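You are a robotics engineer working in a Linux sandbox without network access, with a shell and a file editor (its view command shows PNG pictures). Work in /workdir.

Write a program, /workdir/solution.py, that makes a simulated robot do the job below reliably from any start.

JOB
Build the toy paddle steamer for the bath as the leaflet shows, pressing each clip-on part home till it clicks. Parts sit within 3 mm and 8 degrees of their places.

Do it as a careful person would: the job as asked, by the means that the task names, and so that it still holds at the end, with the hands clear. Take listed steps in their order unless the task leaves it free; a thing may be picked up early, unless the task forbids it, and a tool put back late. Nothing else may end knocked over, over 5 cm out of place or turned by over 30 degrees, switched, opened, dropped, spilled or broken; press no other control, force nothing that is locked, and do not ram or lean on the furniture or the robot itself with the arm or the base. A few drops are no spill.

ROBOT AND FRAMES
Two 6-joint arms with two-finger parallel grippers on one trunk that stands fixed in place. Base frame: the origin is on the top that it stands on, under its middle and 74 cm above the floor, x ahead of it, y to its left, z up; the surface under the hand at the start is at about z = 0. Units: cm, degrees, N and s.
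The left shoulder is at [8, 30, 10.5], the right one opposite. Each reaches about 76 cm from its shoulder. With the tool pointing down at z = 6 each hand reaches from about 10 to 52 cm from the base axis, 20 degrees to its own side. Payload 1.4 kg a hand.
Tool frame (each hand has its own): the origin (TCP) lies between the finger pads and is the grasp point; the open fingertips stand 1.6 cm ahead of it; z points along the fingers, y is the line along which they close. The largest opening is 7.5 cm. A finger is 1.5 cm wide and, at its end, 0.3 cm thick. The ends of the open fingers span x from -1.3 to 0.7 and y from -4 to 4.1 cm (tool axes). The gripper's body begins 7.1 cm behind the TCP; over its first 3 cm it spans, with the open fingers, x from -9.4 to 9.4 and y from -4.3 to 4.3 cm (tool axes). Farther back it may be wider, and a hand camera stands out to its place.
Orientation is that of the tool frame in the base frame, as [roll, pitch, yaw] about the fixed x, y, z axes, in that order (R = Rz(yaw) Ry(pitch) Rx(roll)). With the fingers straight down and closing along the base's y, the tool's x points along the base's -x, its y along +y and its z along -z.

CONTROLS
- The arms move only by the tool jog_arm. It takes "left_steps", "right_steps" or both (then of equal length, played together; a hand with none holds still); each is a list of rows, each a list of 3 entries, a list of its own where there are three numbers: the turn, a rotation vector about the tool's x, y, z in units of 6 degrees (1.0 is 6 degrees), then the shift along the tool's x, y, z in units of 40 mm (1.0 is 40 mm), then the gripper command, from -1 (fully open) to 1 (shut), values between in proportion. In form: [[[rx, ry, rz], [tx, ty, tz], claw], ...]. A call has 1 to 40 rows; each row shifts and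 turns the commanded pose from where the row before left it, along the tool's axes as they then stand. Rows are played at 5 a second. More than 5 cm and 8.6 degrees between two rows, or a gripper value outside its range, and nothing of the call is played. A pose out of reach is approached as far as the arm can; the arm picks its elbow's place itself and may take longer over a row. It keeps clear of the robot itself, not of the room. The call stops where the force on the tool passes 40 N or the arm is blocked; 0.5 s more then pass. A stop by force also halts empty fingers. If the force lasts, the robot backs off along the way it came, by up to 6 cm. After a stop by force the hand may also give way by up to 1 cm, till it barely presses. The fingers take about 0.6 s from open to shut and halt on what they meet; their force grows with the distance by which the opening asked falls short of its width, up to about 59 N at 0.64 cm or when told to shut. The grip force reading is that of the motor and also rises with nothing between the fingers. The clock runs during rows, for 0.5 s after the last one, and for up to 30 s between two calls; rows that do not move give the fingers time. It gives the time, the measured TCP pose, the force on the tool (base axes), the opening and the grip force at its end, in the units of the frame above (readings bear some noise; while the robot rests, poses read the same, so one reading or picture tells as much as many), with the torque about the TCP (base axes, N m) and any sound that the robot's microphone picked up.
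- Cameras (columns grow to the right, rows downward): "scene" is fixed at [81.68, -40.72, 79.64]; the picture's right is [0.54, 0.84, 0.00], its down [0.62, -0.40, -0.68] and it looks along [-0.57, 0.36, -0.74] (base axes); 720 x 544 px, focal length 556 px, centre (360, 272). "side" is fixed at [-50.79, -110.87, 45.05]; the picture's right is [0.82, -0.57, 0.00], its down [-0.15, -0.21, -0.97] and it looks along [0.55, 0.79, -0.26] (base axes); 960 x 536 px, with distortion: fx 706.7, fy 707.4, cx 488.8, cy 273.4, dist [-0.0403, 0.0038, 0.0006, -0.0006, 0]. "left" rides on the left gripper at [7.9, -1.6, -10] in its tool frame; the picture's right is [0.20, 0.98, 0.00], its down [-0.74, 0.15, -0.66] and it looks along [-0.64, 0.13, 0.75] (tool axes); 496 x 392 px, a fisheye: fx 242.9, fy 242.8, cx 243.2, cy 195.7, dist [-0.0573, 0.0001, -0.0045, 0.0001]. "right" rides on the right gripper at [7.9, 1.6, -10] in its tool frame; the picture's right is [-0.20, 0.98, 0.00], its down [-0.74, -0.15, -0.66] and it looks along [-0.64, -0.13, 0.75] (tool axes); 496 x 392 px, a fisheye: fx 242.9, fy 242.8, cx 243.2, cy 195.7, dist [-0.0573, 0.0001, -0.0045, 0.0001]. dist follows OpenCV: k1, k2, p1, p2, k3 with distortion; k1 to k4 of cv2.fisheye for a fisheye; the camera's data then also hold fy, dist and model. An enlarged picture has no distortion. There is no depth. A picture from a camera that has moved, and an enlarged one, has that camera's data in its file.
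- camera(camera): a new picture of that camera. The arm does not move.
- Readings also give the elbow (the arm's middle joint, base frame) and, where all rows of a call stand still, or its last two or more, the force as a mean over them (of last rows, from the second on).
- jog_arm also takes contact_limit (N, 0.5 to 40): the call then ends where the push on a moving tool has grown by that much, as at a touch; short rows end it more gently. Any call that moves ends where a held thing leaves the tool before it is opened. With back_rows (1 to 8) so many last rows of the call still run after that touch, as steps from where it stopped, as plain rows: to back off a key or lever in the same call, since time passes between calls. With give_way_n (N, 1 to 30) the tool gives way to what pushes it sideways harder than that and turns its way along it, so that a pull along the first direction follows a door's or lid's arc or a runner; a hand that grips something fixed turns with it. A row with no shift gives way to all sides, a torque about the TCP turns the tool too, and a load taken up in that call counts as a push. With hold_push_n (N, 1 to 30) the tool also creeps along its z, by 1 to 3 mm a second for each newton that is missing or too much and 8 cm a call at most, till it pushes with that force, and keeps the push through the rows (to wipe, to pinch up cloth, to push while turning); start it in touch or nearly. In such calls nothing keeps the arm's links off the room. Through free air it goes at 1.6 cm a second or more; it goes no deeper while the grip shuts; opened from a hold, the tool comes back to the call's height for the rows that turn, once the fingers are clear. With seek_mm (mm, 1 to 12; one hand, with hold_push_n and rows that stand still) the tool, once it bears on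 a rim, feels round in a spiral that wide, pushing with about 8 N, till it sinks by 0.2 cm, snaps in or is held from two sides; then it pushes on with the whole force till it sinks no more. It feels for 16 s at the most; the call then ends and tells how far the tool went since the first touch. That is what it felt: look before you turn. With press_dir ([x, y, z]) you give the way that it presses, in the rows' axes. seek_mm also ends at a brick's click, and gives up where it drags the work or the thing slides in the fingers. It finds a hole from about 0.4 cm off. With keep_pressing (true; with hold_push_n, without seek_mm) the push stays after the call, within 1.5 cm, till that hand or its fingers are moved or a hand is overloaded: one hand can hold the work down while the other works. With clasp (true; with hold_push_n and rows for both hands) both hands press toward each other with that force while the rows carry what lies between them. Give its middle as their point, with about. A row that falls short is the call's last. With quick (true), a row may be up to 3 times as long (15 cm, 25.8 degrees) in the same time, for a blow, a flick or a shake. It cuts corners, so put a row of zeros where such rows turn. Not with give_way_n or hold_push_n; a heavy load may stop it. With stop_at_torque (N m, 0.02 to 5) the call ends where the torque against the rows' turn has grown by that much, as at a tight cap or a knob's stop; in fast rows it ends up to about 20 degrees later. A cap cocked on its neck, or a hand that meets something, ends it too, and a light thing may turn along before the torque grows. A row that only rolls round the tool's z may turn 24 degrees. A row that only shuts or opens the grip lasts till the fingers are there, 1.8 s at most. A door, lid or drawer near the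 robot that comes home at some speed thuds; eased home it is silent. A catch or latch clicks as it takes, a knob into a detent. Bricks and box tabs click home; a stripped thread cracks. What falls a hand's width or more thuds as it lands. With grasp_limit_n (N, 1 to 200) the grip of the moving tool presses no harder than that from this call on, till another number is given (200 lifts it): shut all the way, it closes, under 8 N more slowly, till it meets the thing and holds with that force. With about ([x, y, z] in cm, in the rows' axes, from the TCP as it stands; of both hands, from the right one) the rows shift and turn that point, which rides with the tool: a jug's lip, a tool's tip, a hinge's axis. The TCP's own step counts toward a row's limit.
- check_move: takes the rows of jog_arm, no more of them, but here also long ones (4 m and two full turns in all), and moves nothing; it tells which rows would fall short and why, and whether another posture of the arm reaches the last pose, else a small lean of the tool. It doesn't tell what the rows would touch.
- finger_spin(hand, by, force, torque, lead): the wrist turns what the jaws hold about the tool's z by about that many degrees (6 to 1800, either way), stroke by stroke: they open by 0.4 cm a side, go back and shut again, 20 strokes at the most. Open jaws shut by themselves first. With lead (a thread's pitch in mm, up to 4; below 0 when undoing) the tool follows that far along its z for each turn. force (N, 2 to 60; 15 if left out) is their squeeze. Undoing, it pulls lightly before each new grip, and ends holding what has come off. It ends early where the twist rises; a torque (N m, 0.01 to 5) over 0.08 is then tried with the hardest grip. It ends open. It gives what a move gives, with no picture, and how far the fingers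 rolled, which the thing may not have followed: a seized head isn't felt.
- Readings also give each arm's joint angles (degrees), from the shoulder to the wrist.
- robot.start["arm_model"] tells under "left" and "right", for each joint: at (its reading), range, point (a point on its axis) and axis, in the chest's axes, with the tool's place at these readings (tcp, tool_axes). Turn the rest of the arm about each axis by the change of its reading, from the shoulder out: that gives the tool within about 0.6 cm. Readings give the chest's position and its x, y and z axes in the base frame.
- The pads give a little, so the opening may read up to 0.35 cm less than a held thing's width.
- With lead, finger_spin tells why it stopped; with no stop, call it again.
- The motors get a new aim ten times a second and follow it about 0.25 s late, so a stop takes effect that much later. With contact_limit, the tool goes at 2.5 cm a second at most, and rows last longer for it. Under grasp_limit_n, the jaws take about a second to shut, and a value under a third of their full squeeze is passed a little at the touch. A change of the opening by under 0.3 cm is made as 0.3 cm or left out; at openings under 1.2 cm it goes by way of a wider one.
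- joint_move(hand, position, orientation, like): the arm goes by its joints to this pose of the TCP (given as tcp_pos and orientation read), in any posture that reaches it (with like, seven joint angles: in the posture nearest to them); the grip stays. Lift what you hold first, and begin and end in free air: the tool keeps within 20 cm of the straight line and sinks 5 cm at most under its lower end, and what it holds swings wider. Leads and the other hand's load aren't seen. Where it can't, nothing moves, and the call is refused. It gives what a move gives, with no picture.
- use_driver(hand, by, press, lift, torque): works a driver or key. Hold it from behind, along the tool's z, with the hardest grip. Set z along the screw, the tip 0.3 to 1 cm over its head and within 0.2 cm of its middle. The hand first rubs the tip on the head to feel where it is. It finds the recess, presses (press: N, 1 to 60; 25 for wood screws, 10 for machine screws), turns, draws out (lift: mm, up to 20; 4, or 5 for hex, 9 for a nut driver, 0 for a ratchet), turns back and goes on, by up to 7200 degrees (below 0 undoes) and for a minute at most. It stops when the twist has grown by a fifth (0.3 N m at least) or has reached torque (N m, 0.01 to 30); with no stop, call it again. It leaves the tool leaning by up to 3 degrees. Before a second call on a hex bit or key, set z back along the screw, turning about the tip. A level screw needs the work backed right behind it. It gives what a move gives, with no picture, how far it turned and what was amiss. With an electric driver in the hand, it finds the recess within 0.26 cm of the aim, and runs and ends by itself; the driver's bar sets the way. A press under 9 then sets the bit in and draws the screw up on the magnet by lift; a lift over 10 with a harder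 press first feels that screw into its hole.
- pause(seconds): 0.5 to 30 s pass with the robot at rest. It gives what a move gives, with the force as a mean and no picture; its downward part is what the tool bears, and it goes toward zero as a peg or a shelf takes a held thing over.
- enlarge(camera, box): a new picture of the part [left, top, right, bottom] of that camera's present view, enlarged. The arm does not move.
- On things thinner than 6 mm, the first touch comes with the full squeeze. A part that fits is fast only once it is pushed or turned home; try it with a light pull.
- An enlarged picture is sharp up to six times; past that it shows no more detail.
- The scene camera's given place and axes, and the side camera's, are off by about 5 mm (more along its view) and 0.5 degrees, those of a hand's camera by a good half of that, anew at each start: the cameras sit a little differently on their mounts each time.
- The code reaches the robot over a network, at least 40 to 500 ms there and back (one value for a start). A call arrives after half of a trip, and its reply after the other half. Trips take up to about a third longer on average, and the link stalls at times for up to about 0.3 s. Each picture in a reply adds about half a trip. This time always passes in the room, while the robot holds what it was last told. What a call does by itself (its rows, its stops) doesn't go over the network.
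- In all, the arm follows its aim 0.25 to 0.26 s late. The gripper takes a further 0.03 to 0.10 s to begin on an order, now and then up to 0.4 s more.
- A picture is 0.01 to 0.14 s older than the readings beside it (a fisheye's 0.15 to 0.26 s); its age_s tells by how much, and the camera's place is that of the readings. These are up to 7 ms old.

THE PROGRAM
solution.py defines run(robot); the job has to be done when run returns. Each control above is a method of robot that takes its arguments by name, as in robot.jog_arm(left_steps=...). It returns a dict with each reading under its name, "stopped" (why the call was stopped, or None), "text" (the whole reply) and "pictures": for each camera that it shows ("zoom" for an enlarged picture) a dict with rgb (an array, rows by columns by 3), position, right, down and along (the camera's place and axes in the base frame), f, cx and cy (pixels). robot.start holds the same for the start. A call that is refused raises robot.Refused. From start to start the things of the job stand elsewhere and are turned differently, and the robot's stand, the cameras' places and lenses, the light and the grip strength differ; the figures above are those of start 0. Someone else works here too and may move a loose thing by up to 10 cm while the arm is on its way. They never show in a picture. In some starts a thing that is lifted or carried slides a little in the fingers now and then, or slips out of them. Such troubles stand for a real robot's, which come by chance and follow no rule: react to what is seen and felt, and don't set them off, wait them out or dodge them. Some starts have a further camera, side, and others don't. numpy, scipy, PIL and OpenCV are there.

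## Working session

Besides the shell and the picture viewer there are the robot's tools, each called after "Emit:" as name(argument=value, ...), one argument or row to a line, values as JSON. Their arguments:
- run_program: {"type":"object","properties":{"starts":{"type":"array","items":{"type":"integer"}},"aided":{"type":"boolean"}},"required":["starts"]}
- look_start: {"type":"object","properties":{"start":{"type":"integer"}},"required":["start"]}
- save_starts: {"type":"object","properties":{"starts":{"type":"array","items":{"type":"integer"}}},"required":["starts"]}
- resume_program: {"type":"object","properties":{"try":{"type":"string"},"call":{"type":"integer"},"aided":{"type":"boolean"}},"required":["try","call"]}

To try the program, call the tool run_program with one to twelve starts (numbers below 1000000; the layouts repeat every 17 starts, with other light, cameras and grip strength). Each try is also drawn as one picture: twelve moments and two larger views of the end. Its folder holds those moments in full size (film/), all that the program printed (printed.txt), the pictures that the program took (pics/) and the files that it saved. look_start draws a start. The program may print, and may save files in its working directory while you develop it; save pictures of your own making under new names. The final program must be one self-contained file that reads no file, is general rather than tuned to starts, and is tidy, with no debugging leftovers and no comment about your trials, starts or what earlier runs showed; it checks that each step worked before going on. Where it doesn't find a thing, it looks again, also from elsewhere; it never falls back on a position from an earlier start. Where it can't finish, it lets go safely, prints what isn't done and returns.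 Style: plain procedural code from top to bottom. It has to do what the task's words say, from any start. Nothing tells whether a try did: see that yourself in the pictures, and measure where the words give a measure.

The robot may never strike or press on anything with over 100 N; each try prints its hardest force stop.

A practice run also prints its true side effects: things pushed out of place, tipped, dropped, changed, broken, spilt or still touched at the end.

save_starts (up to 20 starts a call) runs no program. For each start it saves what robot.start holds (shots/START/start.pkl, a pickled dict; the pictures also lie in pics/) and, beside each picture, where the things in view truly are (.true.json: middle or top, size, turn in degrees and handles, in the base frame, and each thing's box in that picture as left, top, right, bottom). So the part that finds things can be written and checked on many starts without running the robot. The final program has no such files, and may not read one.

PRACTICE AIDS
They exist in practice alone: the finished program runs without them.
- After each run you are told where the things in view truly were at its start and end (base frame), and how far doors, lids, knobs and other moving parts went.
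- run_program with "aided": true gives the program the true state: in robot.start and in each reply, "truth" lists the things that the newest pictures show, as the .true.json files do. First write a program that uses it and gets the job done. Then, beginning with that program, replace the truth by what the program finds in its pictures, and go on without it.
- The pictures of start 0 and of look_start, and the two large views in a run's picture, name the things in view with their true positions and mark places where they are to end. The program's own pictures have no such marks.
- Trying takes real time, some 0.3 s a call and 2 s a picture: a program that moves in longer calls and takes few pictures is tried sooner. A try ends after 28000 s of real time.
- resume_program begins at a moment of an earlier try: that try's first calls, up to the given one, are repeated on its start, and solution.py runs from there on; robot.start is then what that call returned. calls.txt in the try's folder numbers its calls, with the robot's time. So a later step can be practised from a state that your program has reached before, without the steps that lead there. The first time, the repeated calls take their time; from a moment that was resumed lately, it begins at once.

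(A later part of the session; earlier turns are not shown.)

```bash
cd /workdir && cat p/00_head.py p/40_arm.py p/45_room.py
```

```text
"""Builds the toy paddle steamer with two arms, guided by models of its parts that are fitted to camera pictures.

Lengths are in cm and angles in degrees. A pose is a 4x4 matrix. The boat's frame has x toward the bow and z up.
"""
import os
import time
from functools import cache

for _name in ("OPENBLAS_NUM_THREADS", "OMP_NUM_THREADS"):
    os.environ.setdefault(_name, "1")

import cv2
import numpy as np
from scipy.spatial import ConvexHull
from scipy.spatial.transform import Rotation

cv2.setNumThreads(1)


# ---------------------------------------------------------------- poses

def rx(a):
    c, s = np.cos(np.radians(a)), np.sin(np.radians(a))
    return np.array([[1, 0, 0], [0, c, -s], [0, s, c]])


def ry(a):
    c, s = np.cos(np.radians(a)), np.sin(np.radians(a))
    return np.array([[c, 0, s], [0, 1, 0], [-s, 0, c]])


def rz(a):
    c, s = np.cos(np.radians(a)), np.sin(np.radians(a))
    return np.array([[c, -s, 0], [s, c, 0], [0, 0, 1]])


def pose(R=None, p=(0, 0, 0)):
    T = np.eye(4)
    if R is not None:
        T[:3, :3] = R
    T[:3, 3] = p
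    return T


def shift(x, y, z):
    return pose(None, (x, y, z))


def inv(T):
    return pose(T[:3, :3].T, -T[:3, :3].T @ T[:3, 3])


def apply(T, points):
    return np.asarray(points, float) @ T[:3, :3].T + T[:3, 3]


def rot(vector):
    return Rotation.from_rotvec(vector).as_matrix()


def rotvec(R):
    return Rotation.from_matrix(R).as_rotvec()


def angle(R):
    return np.degrees(np.arccos(np.clip((np.trace(R[:3, :3]) - 1) / 2, -1, 1)))


def norm(v):
    return np.linalg.norm(v, axis=-1)


def unit(v):
    return np.asarray(v, float) / np.maximum(norm(v), 1e-12)[..., None]


def turn_between(a, b):
    """The smallest rotation that takes direction a to direction b."""
    axis = np.cross(a, b)
    if norm(axis) < 1e-9:
        return np.eye(3) if np.dot(a, b) > 0 else rot(np.pi * unit(np.cross(a, [0.6, 0.7, 0.4])))
    return rot(unit(axis) * np.arctan2(norm(axis), np.dot(a, b)))


def nudge(T, d, pivot):
    """T turned by the rotation vector d[:3] about the point pivot, and shifted by d[3:]."""
    R = rot(d[:3])
    return pose(R, pivot - R @ pivot + d[3:]) @ T


def difference(T, T0, local):
    """The turn and the shift of the body's point local that lead from T0 to T."""
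    return np.r_[rotvec(T[:3, :3] @ T0[:3, :3].T), apply(T, local) - apply(T0, local)]


# ---------------------------------------------------------------- the arms

# A posture holds the angles of the base, shoulder and elbow and of the wrist's pitch, sway and roll.
SIDE = dict(left=1, right=-1)
LOWEST = np.array([-140, -80, -70, -87, -87, -117])
HIGHEST = np.array([140, 115, 82, 87, 87, 117])
LINKS = np.array([(0, 0, 0), (2, 0, 0), (0, 0, 26.4), (24.5, 0, 6), (7.4, 0, 0), (0, 0, 0)])
AXES = (2, 1, 1, 1, 2, 0)
TOOL = pose(ry(90), (16.63, 0, -4.4))
WIDEST = 7.5

# The errors of an arm's readings: joint offsets, the shoulder's pose, a part that passes as the arm moves on,
# and the pose of the camera's mount about the fingertips. Turns are in radians.
OFFSETS, FOOT, PASSING, MOUNT = (slice(k, k + 6) for k in range(0, 24, 6))
DOUBT = np.r_[[0.04] * 6, [0.01] * 3, 2.5, 2.5, 0.2, [0.0035] * 3, [0.11] * 3, [0.006] * 3, [0.05] * 3]


def chain(q):
    """The frames of the six joints and of the tool, seen from the shoulder, for one posture or many."""
    q, T, frames = np.radians(q), HERE, []
    for j, axis in enumerate(AXES):
        a, b = (axis + 1) % 3, (axis + 2) % 3
        M = np.zeros(q.shape[:-1] + (4, 4)) + pose(None, LINKS[j])
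        M[..., a, a] = M[..., b, b] = np.cos(q[..., j])
        M[..., b, a] = np.sin(q[..., j])
        M[..., a, b] = -M[..., b, a]
        T = T @ M
        frames.append(T)
    return np.stack(frames + [T @ TOOL], -3)


def solve(T):
    """The postures that put the tool at the poses T, seen from the shoulder; they pass a limit where none does."""
    R = T[..., :3, :3] @ TOOL[:3, :3].T
    x, y, z = np.moveaxis(T[..., :3, 3] - R @ TOOL[:3, 3], -1, 0)
    base = np.arctan2(y, x)
    c, s = np.cos(base)[..., None], np.sin(base)[..., None]
    ahead, aside = c * R[..., 0, :] + s * R[..., 1, :], c * R[..., 1, :] - s * R[..., 0, :]
    pitch = np.arctan2(-R[..., 2, 0], ahead[..., 0])
    u, v = np.hypot(x, y) - LINKS[1, 0] - LINKS[4, 0] * np.cos(pitch), z + LINKS[4, 0] * np.sin(pitch)
    upper, lower, far = norm(LINKS[2]), norm(LINKS[3]), np.hypot(u, v)
    shoulder = np.arctan2(u, v) - np.arccos(np.clip((upper ** 2 + far ** 2 - lower ** 2) / (2 * upper * far), -1, 1))
    forearm = (np.arctan2(upper * np.cos(shoulder) - v, u - upper * np.sin(shoulder))
               + np.arctan2(LINKS[3, 2], LINKS[3, 0]))
    return np.degrees(np.stack([base, shoulder, forearm - shoulder, pitch - forearm,
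                                np.arcsin(np.clip(aside[..., 0], -1, 1)),
                                np.arctan2(-aside[..., 2], aside[..., 1])], -1))


def own_side(arm, q):
    """A posture of the left arm, mirrored if the arm is the right one."""
    return q * np.array([SIDE[arm["hand"]], 1, 1, 1, SIDE[arm["hand"]], SIDE[arm["hand"]]], float)


def leeway(q):
    """How far the postures lie inside the joints' limits."""
    return np.minimum(q - LOWEST, HIGHEST - q).min(-1)


def slip(d):
    return pose(rot(d[:3]), d[3:])


def tool_reading(hand, reply):
    R = Rotation.from_euler("xyz", reply[hand + "_orientation"], degrees=True).as_matrix()
    return pose(R, reply[hand + "_tcp_pos"])


def make_arm(world, robot, hand):
    lens = robot.start["pictures"][hand]
    arm = dict(world=world, robot=robot, hand=hand, shoulder=shift(6, 30 * SIDE[hand], 10.5), errors=np.zeros(24),
               doubt=np.diag(DOUBT ** 2), lens=lens, held=None, located=False, adrift=False, opening=WIDEST,
               camera=inv(tool_reading(hand, robot.start)) @ given_camera(lens))
    read(arm, robot.start)
    arm["aim"] = arm["q"]
    return arm


def read(arm, reply):
    """Takes in the readings of a reply."""
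    hand = arm["hand"]
    q = solve(inv(arm["shoulder"]) @ tool_reading(hand, reply))
    keep = np.ones(24)
    keep[PASSING] = np.exp(-norm(q - arm.get("q", q)) / 10)
    arm["errors"] = arm["errors"] * keep
    arm["doubt"] = arm["doubt"] * np.outer(keep, keep) + np.diag((1 - keep ** 2) * DOUBT ** 2)
    arm.update(q=q, gap=reply[hand + "_finger_gap"], force=np.array(reply[hand + "_wrist_force"]), reply=reply,
               moved=True)
    for sound in ("snap", "pop"):
        arm["world"][sound] += sound in str(reply.get("heard"))


def frames_of(arm, q=None, errors=None):
    """Where the joints and the tool truly are, at the present posture or at others."""
    errors = arm["errors"] if errors is None else errors
    frames = arm["shoulder"] @ slip(errors[FOOT]) @ chain((arm["q"] if q is None else q) + np.degrees(errors[OFFSETS]))
    frames[..., 6, :, :] = frames[..., 6, :, :] @ slip(errors[PASSING])
    return frames


def tool(arm, q=None):
    return frames_of(arm, q)[..., 6, :, :]


def mount(arm, errors=None):
    """The camera's pose in the tool's frame."""
    return slip((arm["errors"] if errors is None else errors)[MOUNT]) @ arm["camera"]


def posture(arm, T):
    """The joint readings at which the tool truly is at the poses T."""
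    errors = arm["errors"]
    return (solve(inv(arm["shoulder"] @ slip(errors[FOOT])) @ T @ inv(slip(errors[PASSING])))
            - np.degrees(errors[OFFSETS]))


def jacobian(arm, point, q=None):
    """How a point that rides with the tool moves, in cm for each radian of each joint."""
    frames = frames_of(arm, q)[..., :6, :, :]
    axes = np.stack([frames[..., j, :3, axis] for j, axis in enumerate(AXES)], -2)
    return np.swapaxes(np.cross(axes, point[..., None, :] - frames[..., :3, 3]), -1, -2)


def between(a, b, cm, degrees):
    """Postures from just after a up to b, so close that the tool shifts and turns by no more than this."""
    T = chain(np.linspace(a, b, 9))[:, 6]
    turn = np.degrees(norm(rotvec(np.swapaxes(T[:-1, :3, :3], 1, 2) @ T[1:, :3, :3])))
    count = int(np.ceil(8.2 * max(norm(np.diff(T[:, :3, 3], axis=0)).max() / cm, turn.max() / degrees, 0.01)))
    return np.linspace(a, b, count + 1)[1:]


def jog(arm, postures, opening=None, cm=4.0, degrees=8.0, rest=1, **options):
    """Leads the arm's command through the postures, then holds it for rest rows. Tells whether it got there."""
    arm["opening"] = arm["opening"] if opening is None else float(np.clip(opening, 0, WIDEST))
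    path = [arm["aim"]]
    for q in postures:
        path.extend(between(path[-1], np.clip(q, LOWEST, HIGHEST), cm, degrees))
    path += [path[-1]] * rest
    T, claw = chain(np.array(path))[:, 6], 1 - 2 * arm["opening"] / WIDEST
    steps = [inv(a) @ b for a, b in zip(T, T[1:])]
    rows = [[(np.degrees(rotvec(D[:3, :3])) / 6).tolist(), (D[:3, 3] / 4).tolist(), claw] for D in steps]
    for k in range(0, len(rows), 40):
        read(arm, arm["robot"].jog_arm(**{arm["hand"] + "_steps": rows[k:k + 40]}, **options))
        if arm["reply"]["stopped"] or "out of reach" in arm["reply"]["text"]:
            arm.update(aim=arm["q"], adrift=True)
            return False
    arm["aim"] = path[-1]
    return True


def steady(arm):
    """Sends the arm to the pose that it is meant to have, since a move that is cut short leaves its command unknown."""
    q = np.clip(arm["aim"], LOWEST + 1, HIGHEST - 1)
    T = arm["shoulder"] @ chain(q)[6]
    turn = Rotation.from_matrix(T[:3, :3]).as_euler("xyz", degrees=True)
    try:
        read(arm, arm["robot"].joint_move(hand=arm["hand"], position=T[:3, 3].tolist(), orientation=turn.tolist(),
                                          like=list(arm["reply"][arm["hand"] + "_joint angles"])))
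    except arm["robot"].Refused:
        return
    arm.update(aim=arm["q"] if arm["reply"]["stopped"] else q, adrift=bool(arm["reply"]["stopped"]))


# ---------------------------------------------------------------- keeping clear of things

CELL = 0.2
RINGS = np.array([0, 1, 2, 3, 5, 7, 10, 14, 19, 25, 32])
CORNER, CELLS = np.array([-30.0, -85.0]), (525, 850)


@cache
def skin(kind):
    """Points close together all over a shape, but for the board's great flat faces."""
    shape, chance = SHAPES[kind], np.random.default_rng(0)
    faces = np.repeat(shape["F"], np.ceil(shape["area"] * (shape["area"] < 300) / 0.007).astype(int), 0)
    points = (shape["V"][faces] * chance.dirichlet([1, 1, 1], len(faces))[:, :, None]).sum(1)
    return chance.permutation(np.vstack([points, shape["V"]]))


def cells(corner, shape, points):
    ij = np.clip(((points[..., :2] - corner) / CELL).astype(int), 0, np.array(shape[:2]) - 1)
    return ij[..., 0], ij[..., 1]


def pile(corner, heights, points):
    np.maximum.at(heights, cells(corner, heights.shape, points), points[:, 2].astype(np.float32))


def make_field(corner, heights):
    """For each cell of a height map, the greatest heights within rings of growing size."""
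    layers = [heights]
    for k in range(1, RINGS[-1] + 1):
        heights = cv2.dilate(heights, cv2.getStructuringElement(cv2.MORPH_CROSS if k % 2 else cv2.MORPH_RECT, (3, 3)))
        if k in RINGS:
            layers.append(heights)
    return dict(corner=corner, layers=np.stack(layers, -1))


def clearance(field, centres, radii):
    """The least gap between each set of balls and the things of the field."""
    above = centres[..., 2:].astype(np.float32) - field["layers"][cells(field["corner"], field["layers"].shape, centres)]
    across = (np.r_[0, RINGS[:-1] + 0.5] * CELL).astype(np.float32)
    distance = np.sqrt((np.maximum(above, 0) ** 2 + across ** 2).min(-1)) + np.minimum(above[..., 0], 0)
    return (np.minimum(distance, RINGS[-1] * CELL) - radii).min(-1)


def fixed_heights(world):
    """The height map of the table with the board, the leaflet's stand and the robot's own feet."""
    boat, xy = world["boat"], CORNER + CELL * (np.moveaxis(np.indices(CELLS), 0, -1) + 0.5)
    x, y = np.moveaxis((xy - boat[:2, 3]) @ boat[:2, :2], -1, 0)
    low, high = SHAPES["board"]["V"].min(0), SHAPES["board"]["V"].max(0)
    heights = np.where((x > low[0]) & (x < high[0]) & (y > low[1]) & (y < high[1]), BOARD_TOP, 0).astype(np.float32)
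    pile(CORNER, heights, apply(boat, skin("board")))
    leaflet = (np.abs(x) < 24) & (y > 9.5)
    heights[leaflet] = np.minimum(1.7 * (y[leaflet] - 9), 34)
    left, right = (frames_of(arm)[0, :2, 3] for arm in world["arms"].values())
    across = unit(left - right)
    xy = (xy - (left + right) / 2) @ np.array([(across[1], -across[0]), across]).T + (6, 0)
    for side in SIDE.values():
        heights[(np.abs(xy - (6, 30 * side)) < (4.2, 10.2)).all(-1)] = 2
        heights[norm(xy - (6, 30 * side)) < 9] = 18
    heights[norm(xy) < 6.5] = 30
    heights[(np.abs(xy + (10, 0)) < (13, 3)).all(-1)] = 99
    return heights


def room(world, without=None, step=None):
    """The field of all that stands on the table, but for one part; with a step, as it will be when that is due."""
    heights = world["ground"].copy()
    earlier = LEAFLET[:LEAFLET.index(step)] if step else []
    for kind, T in ([(s["kind"], seat_of(world, s)) for s in earlier]
                    + [(part["kind"], part["T"]) for part in world["parts"] if part is not without]):
        if T is not None:
            pile(CORNER, heights, apply(T, skin(kind)))
    return make_field(CORNER, heights)


def own_field(kind, T, floor):
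    """The field of one part alone, on a floor of this height."""
    reach = SHAPES[kind]["radius"] + 7
    corner = apply(T, SHAPES[kind]["middle"])[:2] - reach
    heights = np.full((int(2 * reach / CELL),) * 2, floor, np.float32)
    pile(corner, heights, apply(T, skin(kind)))
    return make_field(corner, heights)


def hand_balls():
    """Balls that fill the hand, fingertips first: x, y, z, radius and the share of the opening that they move by."""
    balls = []
    for below in (0.12, 0.45, 0.85, 1.35, 2.0, 2.8, 3.7, 4.8, 6.0, 7.2):
        z = FINGER[0, 0] - below
        back, front, inner, outer = (np.interp(-z, -FINGER[:, 0], column) for column in FINGER[:, 1:].T)
        r = (outer - inner) / 2
        for x in np.linspace(back + r, front - r, int(np.clip((front - back) / (4 * r) + 1.5, 4, 5))):
            balls += [(x, side * (inner + r), z, r, side / 2) for side in (1, -1)]
    balls += [(-8.9, side * 1.3, -6.6, 1.2, side / 2) for side in (1, -1)]
    balls += [(x, y, -7.7, 1.8, 0) for x in (-8.3, -5.5, -2.7, 0.1) for y in (-3, -1, 1, 3)]
    balls += [(-4.4, 0, z, 3.6, 0) for z in (-11, -14.5)]
    balls += [(x, y, z, r, 0) for x, z, r in ((8.8, -11.2, 2.1), (5.5, -12.5, 1.2), (2, -12.5, 1.2)) for y in (-1.5, 1.5)]
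    return np.array(balls)


HAND = hand_balls()


def hand_clearance(field, T, opening, balls=HAND):
    """The clearance of the hand at each of the poses T."""
    if len(T) > 1000:
        halves = zip(np.array_split(T, 2), np.array_split(np.broadcast_to(opening, len(T)), 2))
        return np.concatenate([hand_clearance(field, *half, balls) for half in halves])
    local = balls[:, :3] + np.multiply.outer(np.multiply.outer(opening, balls[:, 4]), [0, 1, 0])
    return clearance(field, local @ np.swapaxes(T[:, :3, :3], 1, 2) + T[:, None, :3, 3], balls[:, 3])


def arm_clearance(field, frames):
    """The clearance of the forearm and wrist from the field, and of the hand from its own upper arm."""
    shoulder, elbow, wrist, hand = (frames[:, j, None, :3, 3] for j in (1, 2, 3, 4))
    balls = np.concatenate([elbow + np.linspace(0, 1, 5)[:, None] * (wrist - elbow), hand], 1)
    T = frames[:, 6]
    ends = np.array([(9, 0, -11), (0, 0, 0), (-8, 0, -7)]) @ np.swapaxes(T[:, :3, :3], 1, 2) + T[:, None, :3, 3]
    share = np.clip(((ends - shoulder) * (elbow - shoulder)).sum(-1, keepdims=True) / norm(LINKS[2]) ** 2, 0, 1)
    return np.minimum(clearance(field, balls, 4.8), norm(ends - shoulder - share * (elbow - shoulder)).min(1) - 7)


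def clearance_at(arm, field, q, opening):
    """The clearance of the arm and of what it holds, at each of the postures q."""
    frames = frames_of(arm, q)
    T = frames[:, 6]
    gap = np.minimum(hand_clearance(field, T, opening), arm_clearance(field, frames))
    if arm["held"]:
        kind = arm["held"]["kind"]
        points = apply(arm["held"]["grip"], skin(kind)[:int(80 * SHAPES[kind]["radius"])])
        gap = np.minimum(gap, clearance(field, points @ np.swapaxes(T[:, :3, :3], 1, 2) + T[:, None, :3, 3], 0.1))
    return gap


def raised(arm, q, height):
    """A posture near q with the tool higher by about this much; the tool leans outward where it has to."""
    for lean in (0, 1, 2, 3):
        T = shift(0, 0, height) @ tool(arm, q)
        T[:3, :3] = rot(-np.radians(lean * height) * frames_of(arm, q)[1, :3, 1]) @ T[:3, :3]
        if leeway(posture(arm, T)) > 0:
            return posture(arm, T)
    return q - [0, 1.3 * height, 0, 0, 0, 0]


def clear_way(field, arm, goal, opening, high):
    """The first of some ever higher ways to a posture that keeps clear of everything, else the roomiest."""
    start, width = arm["aim"], arm["gap"] if arm["held"] else max(arm["gap"], opening or 0)
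    ends = chain(np.array([start, goal]))[:, 6, :3, 3]
    room_at_ends = clearance_at(arm, field, np.array([start, goal]), width)
    ways = [[goal]] + [[raised(arm, start, a), raised(arm, goal, b), goal] for a, b in
                       ((2, 2), (5, 2), (2, 5), (5, 5), (10, 5), (5, 10), (10, 10), (16, 16))]
    ways += [[raised(arm, start, h), np.r_[start[0], bent, 0, start[5]], np.r_[goal[0], bent, 0, goal[5]],
              raised(arm, goal, h), goal] for bent in ((-15, 15, 45), (0, -10, 45)) for h in (5, 12)]
    tried = []
    for way in ways[8:] if high else ways:
        q = np.vstack([between(a, b, 0.8, 3) for a, b in zip([start] + way, way)])
        away = norm(chain(q)[:, 6, None, :3, 3] - ends)
        needed = np.minimum(1.2 if arm["located"] else 1.5, (room_at_ends - 0.3 + 0.25 * away).min(1))
        tried.append(((clearance_at(arm, field, q, width) - needed).min(), way))
        if tried[-1][0] >= -0.01:
            break
    note("travel", arm["hand"], goal, len(tried), "short %.2f" % max(t[0] for t in tried))  #DEV
    return max(tried, key=lambda t: t[0])[1]


def travel(world, arm, goal, opening=None):
    """Takes the arm to a posture, by a high way if a low one is barred. Tells whether it got there."""
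    for high in (False, True) if leeway(goal) > -1 else ():
        if arm["adrift"]:
            steady(arm)
        if jog(arm, clear_way(room(world, arm["held"]), arm, goal, opening, high), opening):
            return True
        note("TRAVEL CUT SHORT", arm["q"], goal)  #DEV
        jog(arm, [raised(arm, arm["aim"], 3)])
    return False
```

```bash
cd /workdir && cat p/50_look.py p/55_survey.py
```

```text
# ---------------------------------------------------------------- looking, and learning where the hands truly are

PICTURE_AGE = 0.3


def jaws(arm):
    """The shapes and poses of the two fingers, the palm and what the hand holds."""
    T = tool(arm)
    held = [(SHAPES[arm["held"]["kind"]], T @ arm["held"]["grip"])] if arm["held"] else []
    return [(finger, T @ shift(0, side * arm["gap"] / 2, 0)) for side, finger in FINGERS.items()] + [(PALM, T)] + held


def bodies(world, without=None):
    """The shapes and poses of the parts whose places are known."""
    return [(SHAPES[part["kind"]], part["T"]) for part in world["parts"] if part["T"] is not None and part is not without]


def hiding(world, arm, landmarks):
    """All that may hide the landmarks."""
    return jaws(arm) + [body for body in bodies(world) if not any(body[1] is T for _, T in landmarks)]


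def camera(arm):
    return tool(arm) @ mount(arm)


def hand_view(arm, point, radius):
    """An enlarged picture of the hand's camera that shows radius cm round the point."""
    lens, X = arm["lens"], apply(inv(camera(arm)), point)
    size, off = np.array(lens["rgb"].shape[1::-1]), np.arctan2(norm(X[:2]), X[2])
    half = np.clip(lens["f"] * np.arctan(radius / norm(X)), 41, size.min() / 2 - 10)
    middle = [lens["cx"], lens["cy"]] + lens["f"] * off * (1 + lens["dist"][0] * off ** 2) * unit(X[:2])
    middle = np.clip(middle, half + 1, size - half - 1)
    time.sleep(PICTURE_AGE * arm.pop("moved", False))
    reply = arm["robot"].enlarge(camera=arm["hand"], box=[int(v) for v in np.r_[middle - half, middle + half]])
    DEV["rgb"] = reply["pictures"]["zoom"]["rgb"]  #DEV
    return make_view(reply["pictures"]["zoom"], camera(arm))


def find_mount(arm):
    """Finds the camera's place on the hand from the outlines of the open fingers. Tells whether they showed well."""
    view, T = hand_view(arm, apply(tool(arm), [-1, 0, -1]), 8), tool(arm)
    pieces, palm = [(finger, inv(T) @ M) for finger, M in jaws(arm)[:2]], jaws(arm)[2:]
    best = max((fit([view], pieces, T @ shift(*start), spread(0.001, 0.4), reach, palm, np.zeros(3), T, rounds=4)
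                for start in ((0, 0, 0), (0.25, 0, -0.3), (-0.25, 0, 0.3)) for reach in (0.4, 0.15)),
               key=lambda result: result["support"])
    note("mount", arm["hand"], best["support"], (inv(T) @ best["T"])[:3, 3])  #DEV
    show("mount", view, [(f, best["T"] @ M) for f, M in pieces])  #DEV
    if best["support"] > 0.45:
        arm["errors"][MOUNT][3:] -= (inv(T) @ best["T"])[:3, 3]
    return best["support"] > 0.45


def camera_shift(arm, errors, reference, local):
    """How the camera that these errors give lies off a reference pose, and how that changes with each error."""
    def off(e):
        return difference(frames_of(arm, errors=e)[6] @ mount(arm, e), reference, local)

    here = off(errors)
    return here, np.array([off(errors + 1e-5 * step) - here for step in np.eye(24)]).T / 1e-5


def locate(world, arm, view, landmarks, point, start=HERE):
    """Corrects the arm's errors and the view's pose by fitting landmarks near the point. Tells whether they fitted."""
    before, local = arm["errors"], apply(inv(view["T"]), point)
    floor = np.linalg.inv(spread(0.04, 0.015))
    H = camera_shift(arm, before, view["T"], local)[1]
    expected = H @ arm["doubt"] @ H.T + floor
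    prior, reach = np.linalg.inv(expected), min(2 * np.sqrt(np.trace(expected[3:, 3:])), 1.2)
    others, result = hiding(world, arm, landmarks), dict(support=-1)
    keep("locate", view, others, marks=[([k for k in SHAPES if SHAPES[k] is s][0], T) for s, T in landmarks], point=point, prior=prior, reach=reach) if DEV.get("keep_locate") else 0  #DEV
    for wide in (reach, 0.5 * reach, 2 * reach):
        if result["support"] < 0.68:
            T = fit([view], landmarks, start, prior, wide, others, point, HERE, 400, 2 + (wide > 0.4))["T"]
            result = max(result, fit([view], landmarks, T, prior, 0.1, others, point, HERE, 700, 1),
                         key=lambda r: r["support"])
    d = difference(result["T"], HERE, point)
    note("locate", arm["hand"], "reach %.2f support %.2f n %d" % (reach, result["support"], result["points"]),  #DEV
         np.degrees(d[:3]), d[3:], "chi %.1f" % (d @ prior @ d))  #DEV
    show("locate", view, [(s, result["T"] @ T) for s, T in landmarks], others)  #DEV
    if result["support"] < 0.48 or result["points"] < 60 or d @ prior @ d > 80:
        return False
    view["T"] = inv(result["T"]) @ view["T"]
    for _ in range(3):
        off, H = camera_shift(arm, arm["errors"], view["T"], local)
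        expected = H @ arm["doubt"] @ H.T + floor
        gain = arm["doubt"] @ H.T @ np.linalg.inv(expected)
        arm["errors"] = before + gain @ (H @ (arm["errors"] - before) - off)
    learnt = expected - np.linalg.inv(np.linalg.inv(expected) + result["data"])
    arm["doubt"] = arm["doubt"] - gain @ learnt @ gain.T
    return True


def at_height(view, uv, z):
    """The points at this height that the pixels show."""
    ray = rays(view, uv) @ view["T"][:3, :3].T
    return view["T"][:3, 3] + ray * (z - view["T"][2, 3]) / np.minimum(ray[..., 2:], -1e-3)


def gaze(arm, point, distance, lean, sway=0, roll=0, aside=0):
    """The posture at which the camera looks at the point from this far, or by some degrees past the fingers."""
    outward = np.degrees(np.arctan2(*(point - arm["shoulder"][:3, 3])[1::-1]))
    R = rz(outward) @ ry(90 - lean) @ rz(sway) @ rx(roll) @ TOOL[:3, :3]
    return posture(arm, pose(R, point - R @ apply(mount(arm), rx(aside) @ [0, 0, distance])))


def all_pixels(view):
    return np.moveaxis(np.indices(view["size"][::-1])[::-1], 0, -1)


def shown(view, kind, T, others):
    """The share of a part that is in the picture and not hidden by the others."""
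    X = apply(inv(view["T"]) @ T, skin(kind)[:100])
    return (in_picture(view, pixels(view, X)) & (cast(view, others, pixels(view, X))[0] > X[:, 2])).mean()


def spot_hull(arm):
    """Looks for the hull from where the hand is. Gives the view and the hull's pose in it, if it is found."""
    view = hand_view(arm, apply(camera(arm), [0, 0, 30]), 40)
    X = at_height(view, all_pixels(view), 3)
    blue = likeness(view["image"], "blue") * (np.abs(X[..., :2] - (40, 0)) < (22, 45)).all(-1)
    point = X[np.unravel_index(cv2.GaussianBlur(blue, (0, 0), 20).argmax(), blue.shape)]
    view = hand_view(arm, point, 22)
    result = search(view, "hull", point, 9, lambda R: R[:, 2, 2] > 0.94, jaws(arm), depth=4)
    note("hull", result["score"], result["support"])  #DEV
    show("hull", view, [(SHAPES["hull"], result["T"])], jaws(arm))  #DEV
    return view, result["T"] if result["support"] > 0.62 and shown(view, "hull", result["T"], jaws(arm)) > 0.75 else None


def boat_marks(world, without=None):
    """The boat as far as it is built, but for the paddle shaft, which may have turned."""
    return [(SHAPES[part["kind"]], part["T"]) for part in world["parts"]
            if part["seated"] and part is not without and part["kind"] != "shaft"]


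def landmarks_of(world):
    """The board and the boat."""
    return boat_marks(world) + [(SHAPES["board"], world["boat"])]


def calibrate(world, arm):
    """Finds the hull, and learns the arm's errors by looking at it in several postures. Tells whether that worked."""
    mounted, first = False, not world["parts"]
    for base, pitch, roll in ((35, 65, 0), (50, 65, 0), (22, 70, 0), (35, 75, 35), (45, 55, -30), (60, 75, 0), (10, 75, 0)):
        jog(arm, [own_side(arm, [-base, -20, 5, pitch, 0, roll])], WIDEST)
        mounted = mounted or find_mount(arm)
        view, T = spot_hull(arm)
        if T is not None:
            if first:
                world["boat"] = pose(turn_between(T[:3, 2], UP) @ T[:3, :3], np.r_[T[:2, 3], BOARD_TOP])
                world["parts"] = [dict(kind="hull", T=world["boat"].copy(), seated=True)]
                world["ground"] = fixed_heights(world)
            if locate(world, arm, view, landmarks_of(world), world["boat"][:3, 3], T @ inv(world["boat"])):
                break
    else:
        return False
    middle, good = apply(world["boat"], [0, 0, 2]), 0
    for distance, lean, sway, roll in ((29, 18, 0, 0), (28, 18, 20, 60), (28, 20, -20, -60), (26, 30, 0, 0),
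                                       (26, 20, -20, 25), (26, 20, 20, -25)):
        q = gaze(arm, middle, distance, lean, sway, roll)
        if leeway(q) > 0 and good < 4:
            travel(world, arm, q)
            good += locate(world, arm, hand_view(arm, middle, 18), landmarks_of(world), middle)
            arm["located"] = good >= 2
    note("errors", np.degrees(arm["errors"][:9]), arm["errors"][9:12], np.degrees(arm["errors"][18:21]), arm["errors"][21:])  #DEV
    return arm["located"]


# ---------------------------------------------------------------- finding the loose parts

# The colour by which each part is noticed, and the least area of it in cm2; large parts come first.
MARKS = dict(deck=("tan", 40), shaft=("red", 6), cabin=("white", 12), guard=("yellow", 3), motor=("green", 3),
             funnel=("red", 2), roof=("red", 3), wheelhouse=("teal", 2.5), ring=("orange", 1.2), knob=("yellow", 1),
             flag=("purple", 0.8), barrel=("brown", 0.8), lantern=("black", 1), basket=("black", 1.5),
             mast=("white", 1.5), ballast=("steel", 2))
CHART_SCALE = 5
CHART = np.moveaxis(np.mgrid[-54:54:1 / CHART_SCALE, -41:19:1 / CHART_SCALE, 0.6:1][..., 0], 0, -1)
FAINT, GOOD, SURE = 0.33, 0.5, 0.6


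def likely(kind, thorough=False):
    """A test of which turns a resting part may have."""
    def test(R):
        up = R[:, 2]
        if kind == "shaft":
            return np.abs(up[:, 1]) < 0.4
        if thorough or kind in ROUND:
            return np.ones(len(R), bool)
        lying = dict(guard=[1], knob=[1], flag=[1], wheelhouse=[0, 1], ballast=[0]).get(kind, [])
        return (up[:, 2] > 0.85) | (np.abs(up[:, lying]) > 0.85).any(1)
    return test


@cache
def sides(kind):
    """The planes of a part's convex hull, and their distances from its middle."""
    planes = ConvexHull(SHAPES[kind]["V"]).equations
    return planes[:, :3], -planes[:, 3] - planes[:, :3] @ SHAPES[kind]["middle"]


def middle_of(kind, T):
    return apply(T, SHAPES[kind]["middle"])


def floors(world, point, reach):
    """Height maps of what a part may rest on: without the board's pegs and rails, and with them and the boat."""
    built = world["ground"].copy()
    for part in world["parts"]:
        if part["seated"] and norm((middle_of(part["kind"], part["T"]) - point)[:2]) < SHAPES[part["kind"]]["radius"] + reach:
            pile(CORNER, built, apply(part["T"], skin(part["kind"])))
    return (cv2.morphologyEx(world["ground"], cv2.MORPH_OPEN, np.ones((9, 9), np.uint8)),
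            cv2.erode(built, np.ones((3, 3), np.uint8)))


def sinking(ground, points, sight):
    """How far the points have to go along the line of sight to rest on the ground."""
    depth = 0.0
    for _ in range(4):
        moved = points + depth * sight
        gap = (moved[:, 2] - ground[cells(CORNER, CELLS, moved)]).min()
        depth += np.clip(gap / -min(sight[2], -0.3), -1.5, 1.5)
    return depth if abs(gap) < 0.1 else np.inf


def rested(world, view, kind, free, others):
    """The fit of a part that rests on what is under it, flat or leaning, if the picture allows it; else nothing."""
    middle, (normals, distances) = middle_of(kind, free["T"]), sides(kind)
    sight = unit(middle - view["T"][:3, 3])
    normals = normals @ free["T"][:3, :3].T
    flat = turn_between(normals[np.argmin(distances + 99 * (normals[:, 2] > -0.98))], -UP)
    grounds = floors(world, middle, SHAPES[kind]["radius"] + 2)
    for R, tilt in [(flat, 0.1)] * int(angle(flat) < 12) + [(np.eye(3), 3)]:
        T = nudge(free["T"], np.r_[rotvec(R), 0, 0, 0], middle)
        points = apply(T, np.vstack([SHAPES[kind]["V"], skin(kind)[:1500]]))
        depth = min((sinking(ground, points, sight) for ground in grounds), key=abs)
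        if abs(depth) < 5:
            result = fit([view], [(SHAPES[kind], HERE)], shift(*depth * sight) @ T,
                         spread((tilt, tilt, 8), (0.3, 0.3, 0.004)), 0.2, others)
            note("   rested", kind, tilt, "%.2f free %.2f" % (result["support"], free["support"]), "depth %.2f%%" % (100 * (middle_of(kind, result["T"]) - middle) @ sight / norm(middle - view["T"][:3, 3])))  #DEV
            if result["support"] > free["support"] - 0.1:
                return result
    return None


def outline(view, shape, T):
    """The convex outline of a body in the picture."""
    X = apply(inv(view["T"]) @ T, shape["V"])
    return cv2.convexHull(np.clip(pixels(view, X), -3000, 3000).astype(np.int32)) if X[:, 2].max() > 1 else None


def chart(world, arm, view):
    """The view laid flat on the table, and which of its pixels differ from the top and belong to nothing known."""
    free, places = np.ones(view["size"][::-1], np.uint8), apply(world["boat"], CHART)
    for shape, T in bodies(world) + jaws(arm):
        corners = outline(view, shape, T)
        if corners is not None:
            cv2.fillConvexPoly(free, corners, 0)
    board = edge_points(view, [(SHAPES["board"], world["boat"])], (), 3000)["uv"].astype(int)
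    rim = np.zeros_like(free)
    rim[board[:, 1], board[:, 0]] = 1
    free = cv2.erode(free, np.ones((5, 5), np.uint8)) * (1 - cv2.dilate(rim, np.ones((3, 3), np.uint8)))
    uv = project(view, places)
    inside = in_picture(view, uv) & (norm(places - view["T"][:3, 3]) < 2.3 * view["T"][2, 3])
    low = cv2.dilate(world["ground"], np.ones((7, 7), np.uint8))[cells(CORNER, CELLS, places)] < 1.9
    flat = sample(view["image"], uv)
    top = cv2.medianBlur(np.clip(flat * (0.5, 1, 1) + (0, 128, 128), 0, 255).astype(np.uint8), 61)
    top = (top.astype(np.float32) - np.float32([0, 128, 128])) * np.float32([2, 1, 1])
    apart = rise(norm(flat - top) / (top[..., 0] + 30), 0.16, 0.04)
    return flat, apart, (sample(free, uv) > 0) & inside & low


def overlap(world, kind, T):
    """The greatest share of a part at this pose that would lie within another one that is solid."""
    shares = [0]
    for part in world["parts"]:
        if part["T"] is not None and part["kind"] not in ("hull", "deck"):
            normals, distances = sides(part["kind"])
            points = apply(inv(part["T"]) @ T, skin(kind)[:200]) - SHAPES[part["kind"]]["middle"]
            shares.append((points @ normals.T < distances - 0.1).all(1).mean())
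    return max(shares)


def identify(world, arm, kinds, point, reach, thorough=False):
    """Takes a closer look at a point. Gives the score, kind and pose of the part that fits best there."""
    view = hand_view(arm, point, max(SHAPES[kind]["radius"] for kind in kinds) * 1.15 + reach + 0.5)
    others, found = jaws(arm) + bodies(world), [(0, kinds[0], None)]
    for kind in kinds:
        result = search(view, kind, point, reach + 0.35 * SHAPES[kind]["radius"], likely(kind, thorough), others, 1.5)
        if result["points"] > 50 and result["score"] > 0.3:
            resting = rested(world, view, kind, result, others)
            score = result["score"] * (resting["support"] / result["support"] if resting else 0.8)
            T = (resting or result)["T"]
            score *= min(shown(view, kind, T, others) / 0.7, 1) * (1 - min(overlap(world, kind, T), 0.5))
            found.append((score, kind, T))
    score, kind, T = max(found, key=lambda f: f[0])  #DEV
    note("identify", point, [(k, "%.2f" % s) for s, k, _ in found[1:]])  #DEV
    if score > FAINT: show("%s_%.2f" % (kind, score), view, [(SHAPES[kind], T)], others)  #DEV
    return max(found, key=lambda f: f[0])


def loose_parts(world):
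    return [part for part in world["parts"] if part["T"] is not None and not part["seated"]]


def missing(world, kind=None):
    return [part for part in world["parts"]
            if part["T"] is None and "grip" not in part and kind in (None, part["kind"])]


def blurred(image, cm):
    small = cv2.resize(image.astype(np.float32), None, fx=0.5, fy=0.5, interpolation=cv2.INTER_AREA)
    return cv2.resize(cv2.GaussianBlur(small, (0, 0), cm * CHART_SCALE / 2), image.shape[::-1])


def scan(world, arm, thorough=False):
    """Looks for the missing parts in all that the hand's camera sees from where it is. Doubtful finds become leads."""
    view, places = hand_view(arm, apply(camera(arm), [0, -4, 30]), 60), apply(world["boat"], CHART)
    locate(world, arm, view, landmarks_of(world), at_height(view, view["size"] * (0.5, 0.3), 1))
    tried = {colour: np.zeros(CHART.shape[:2], bool) for colour, _ in MARKS.values()}
    flat, apart, free = chart(world, arm, view)
    for kind, (colour, least) in MARKS.items():
        radius = SHAPES[kind]["radius"]
        for _ in range(3):
            wanted = {part["kind"] for part in missing(world) if thorough or part["kind"] != "mast"}
            if kind not in wanted:
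                break
            like = likeness(flat, colour)
            share = blurred(like * (free & ~tried[colour]) * (1 if kind == "deck" else apart), 0.55 * radius)
            if colour in HUES and kind != "deck":
                share -= np.maximum(blurred(like * free, 1.5 * radius) - 0.15, 0)
            point = places[np.unravel_index(share.argmax(), share.shape)]
            if share.max() * 2 * np.pi * (0.55 * radius) ** 2 < 0.6 * least:
                break
            kinds = sorted(k for k in wanted if MARKS[k][0] == colour and SHAPES[k]["radius"] <= radius + 0.7)
            points = [point] + [at_height(view, project(view, point), BOARD_TOP + radius)] * (kind == "mast")
            note("candidate", kind, "share %.2f" % share.max())  #DEV
            score, found, T = max((identify(world, arm, kinds, p, 0.8 + 0.15 * radius, thorough) for p in points),
                                  key=lambda f: f[0])
            if score > SURE:
                missing(world, found)[0]["T"] = T
                flat, apart, free = chart(world, arm, view)
            else:
                tried[colour] |= norm(places - point) < min(radius, 2.0)
                if score > FAINT:
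                    world["leads"].append((score, found, middle_of(found, T)))


# Postures of the left arm for looking over the table; the right arm's are their mirror images.
LOOKOUTS = np.array([(-45, 8, -8, 80, 0, 0), (-5, 8, -8, 80, 0, 0), (25, -5, 5, 82, 0, 0), (-15, -25, 25, 84, 0, 0),
                     (-65, -25, 25, 84, 0, 0)])
MORE_LOOKOUTS = np.array([(-30, 15, -10, 70, 0, 70), (0, 15, -10, 70, 0, 70), (10, 15, -10, 70, 0, -70),
                          (-25, 15, -10, 70, 0, -70), (-55, 0, 5, 75, 0, -70), (-75, -10, 15, 84, 0, 0),
                          (40, -25, 25, 84, 0, 0)])
PARK = np.array([85, -10, 5, 82, 0, 0])


def make_way(world, arm):
    """Parks the other arm."""
    for other in world["arms"].values():
        if other is not arm and np.abs(other["aim"] - own_side(other, PARK)).max() > 5:
            travel(world, other, own_side(other, PARK))


def survey(world, arm, lookouts, thorough=False):
    """Looks for the missing parts from one lookout after another."""
    for q in lookouts:
        if missing(world):
            make_way(world, arm)
            travel(world, arm, own_side(arm, q), 0)
            scan(world, arm, thorough)


def view_from_above(world, point, size, choice=0, facing=None):
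    """Takes a hand to where its camera has a clear view of a thing of this size at the point. Gives that arm.

    Each higher choice is a view from another side. With facing, the camera is to lie in that direction.
    """
    field, options = room(world), []
    turns = [(lean, sway, roll) for lean in range(5, 56, 10) for sway in (-25, 0, 25) for roll in range(-100, 101, 50)]
    for arm in world["arms"].values():
        q = np.array([gaze(arm, point, far + size, *turn, 20) for turn in turns for far in (20, 25, 30)])
        q = q[(leeway(q) > 3) & (tool(arm, q)[:, 2, 3] > 10)]
        for each in q[clearance_at(arm, field, q, 0) > 1.5] if len(q) else ():
            to_eye = (tool(arm, each) @ mount(arm))[:3, 3] - point
            line = point + np.linspace(size + 0.5, 14, 15)[:, None] * unit(to_eye)
            slant = 3 * abs(unit(to_eye)[2] - 0.8) if facing is None else 8 * norm(unit(to_eye) - facing)
            options.append([0.1 * norm(to_eye) + slant + 2 * max(1.5 - clearance(field, line, 0), 0), unit(to_eye), arm, each])
        lookout = LOOKOUTS[2 * (point[1] * SIDE[arm["hand"]] > 30)]
        options.append([20 + norm(point - arm["shoulder"][:3, 3]), UP, arm, own_side(arm, lookout)])
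    for _ in range(choice):
        taken = min(options, key=lambda option: option[0])[1]
        for option in options:
            option[0] += 3 * np.exp(-(norm(option[1] - taken) / 0.5) ** 2)
    _, _, arm, q = min(options, key=lambda option: option[0])
    make_way(world, arm)
    travel(world, arm, q, 0)
    locate(world, arm, hand_view(arm, point, 40), landmarks_of(world), point)
    return arm


def follow_leads(world):
    """Takes a close look at each doubtful find, the likeliest first."""
    leads, world["leads"], seen = sorted(world["leads"], key=lambda lead: -lead[0]), [], []
    for score, kind, point in leads:
        known = [middle_of(part["kind"], part["T"]) for part in world["parts"] if part["T"] is not None]
        near = [p for k, p in seen if k == kind]
        if missing(world, kind) and len(near) < 4 and norm(np.array(known + near) - point).min() > 1.5:
            note("lead", kind, score, point)  #DEV
            seen.append((kind, point))
            kinds = sorted({part["kind"] for part in missing(world) if MARKS[part["kind"]][0] == MARKS[kind][0]
                            and abs(SHAPES[part["kind"]]["radius"] - SHAPES[kind]["radius"]) < 1.5})
            for choice in range(2):
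                arm = view_from_above(world, point, SHAPES[kind]["radius"], choice)
                score, found, T = identify(world, arm, kinds, point, 1.2, True)
                if score > GOOD + 0.05 * (choice == 0):
                    missing(world, found)[0]["T"] = T
                if not FAINT < score <= GOOD + 0.05:
                    break


def sightings(world, arm, kind, point):
    """Places round the point, on the boat as well, that show the colour or the shape of a lost part."""
    view, colour, radius = hand_view(arm, point, 16), MARKS[kind][0], SHAPES[kind]["radius"]
    like, found = likeness(view["image"], colour), []
    for shape, T in jaws(arm) + [body for body in bodies(world) if COLOURS.index(colour) in body[0]["C"]]:
        corners = outline(view, shape, T)
        if corners is not None:
            cv2.fillConvexPoly(like, corners, 0)
    like[world["ground"][cells(CORNER, CELLS, at_height(view, all_pixels(view), 1))] > 3] = 0
    size = min(radius, 2.5) * view["f"] / norm(point - view["T"][:3, 3])
    heat = cv2.GaussianBlur(like, (0, 0), 0.45 * size) - cv2.GaussianBlur(like, (0, 0), 1.4 * size)
    if colour in ("white", "steel"):
        found = [project(view, middle_of(kind, T)) for T in guesses(view, kind, point, 11, likely(kind, True), 3)]
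    while heat.max() > 0.04 and len(found) < 3 + 2 * (colour not in HUES):
        found.append(np.unravel_index(heat.argmax(), heat.shape)[::-1])
        cv2.circle(heat, [int(v) for v in found[-1]], int(1.5 * size), 0, -1)
    ground, places = floors(world, point, 20)[1], []
    for uv in found:
        line = at_height(view, uv, np.arange(14, -0.1, -0.25)[:, None])
        over = line[:, 2] - ground[cells(CORNER, CELLS, line)]
        places += [line[np.argmax(over < height)] for height in (1.1, radius)[:1 + (kind == "mast")]]
    return places


def set_up(robot, world):
    """Learns where the hands, the boat and the parts are. Tells whether the hands and the boat are known."""
    world.update(robot=robot, parts=[], boat=None, leads=[], snap=0, pop=0)
    world["arms"] = {hand: make_arm(world, robot, hand) for hand in SIDE}
    left, right = world["arms"].values()
    jog(right, [np.array([0, 0, 5, 70, 0, 0]), own_side(right, PARK)])
    jog(left, [np.array([0, 0, 5, 70, 0, 0])])
    if not calibrate(world, left):
        return False
    world["parts"] += [dict(kind=step["kind"], T=None, seated=False, fast=False, failed=0, moves=0, searches=0, last=None)
                       for step in LEAFLET]
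    survey(world, left, LOOKOUTS)
    make_way(world, right)
    if not calibrate(world, right):
        return False
    world["ground"] = fixed_heights(world)
    world["leads"].append((SURE, "mast", apply(world["boat"], MAST_PEG + SHAPES["mast"]["middle"])))
    survey(world, right, LOOKOUTS)
    follow_leads(world)
    for arm in (right, left):
        survey(world, arm, MORE_LOOKOUTS, True)
        follow_leads(world)
    return True
```

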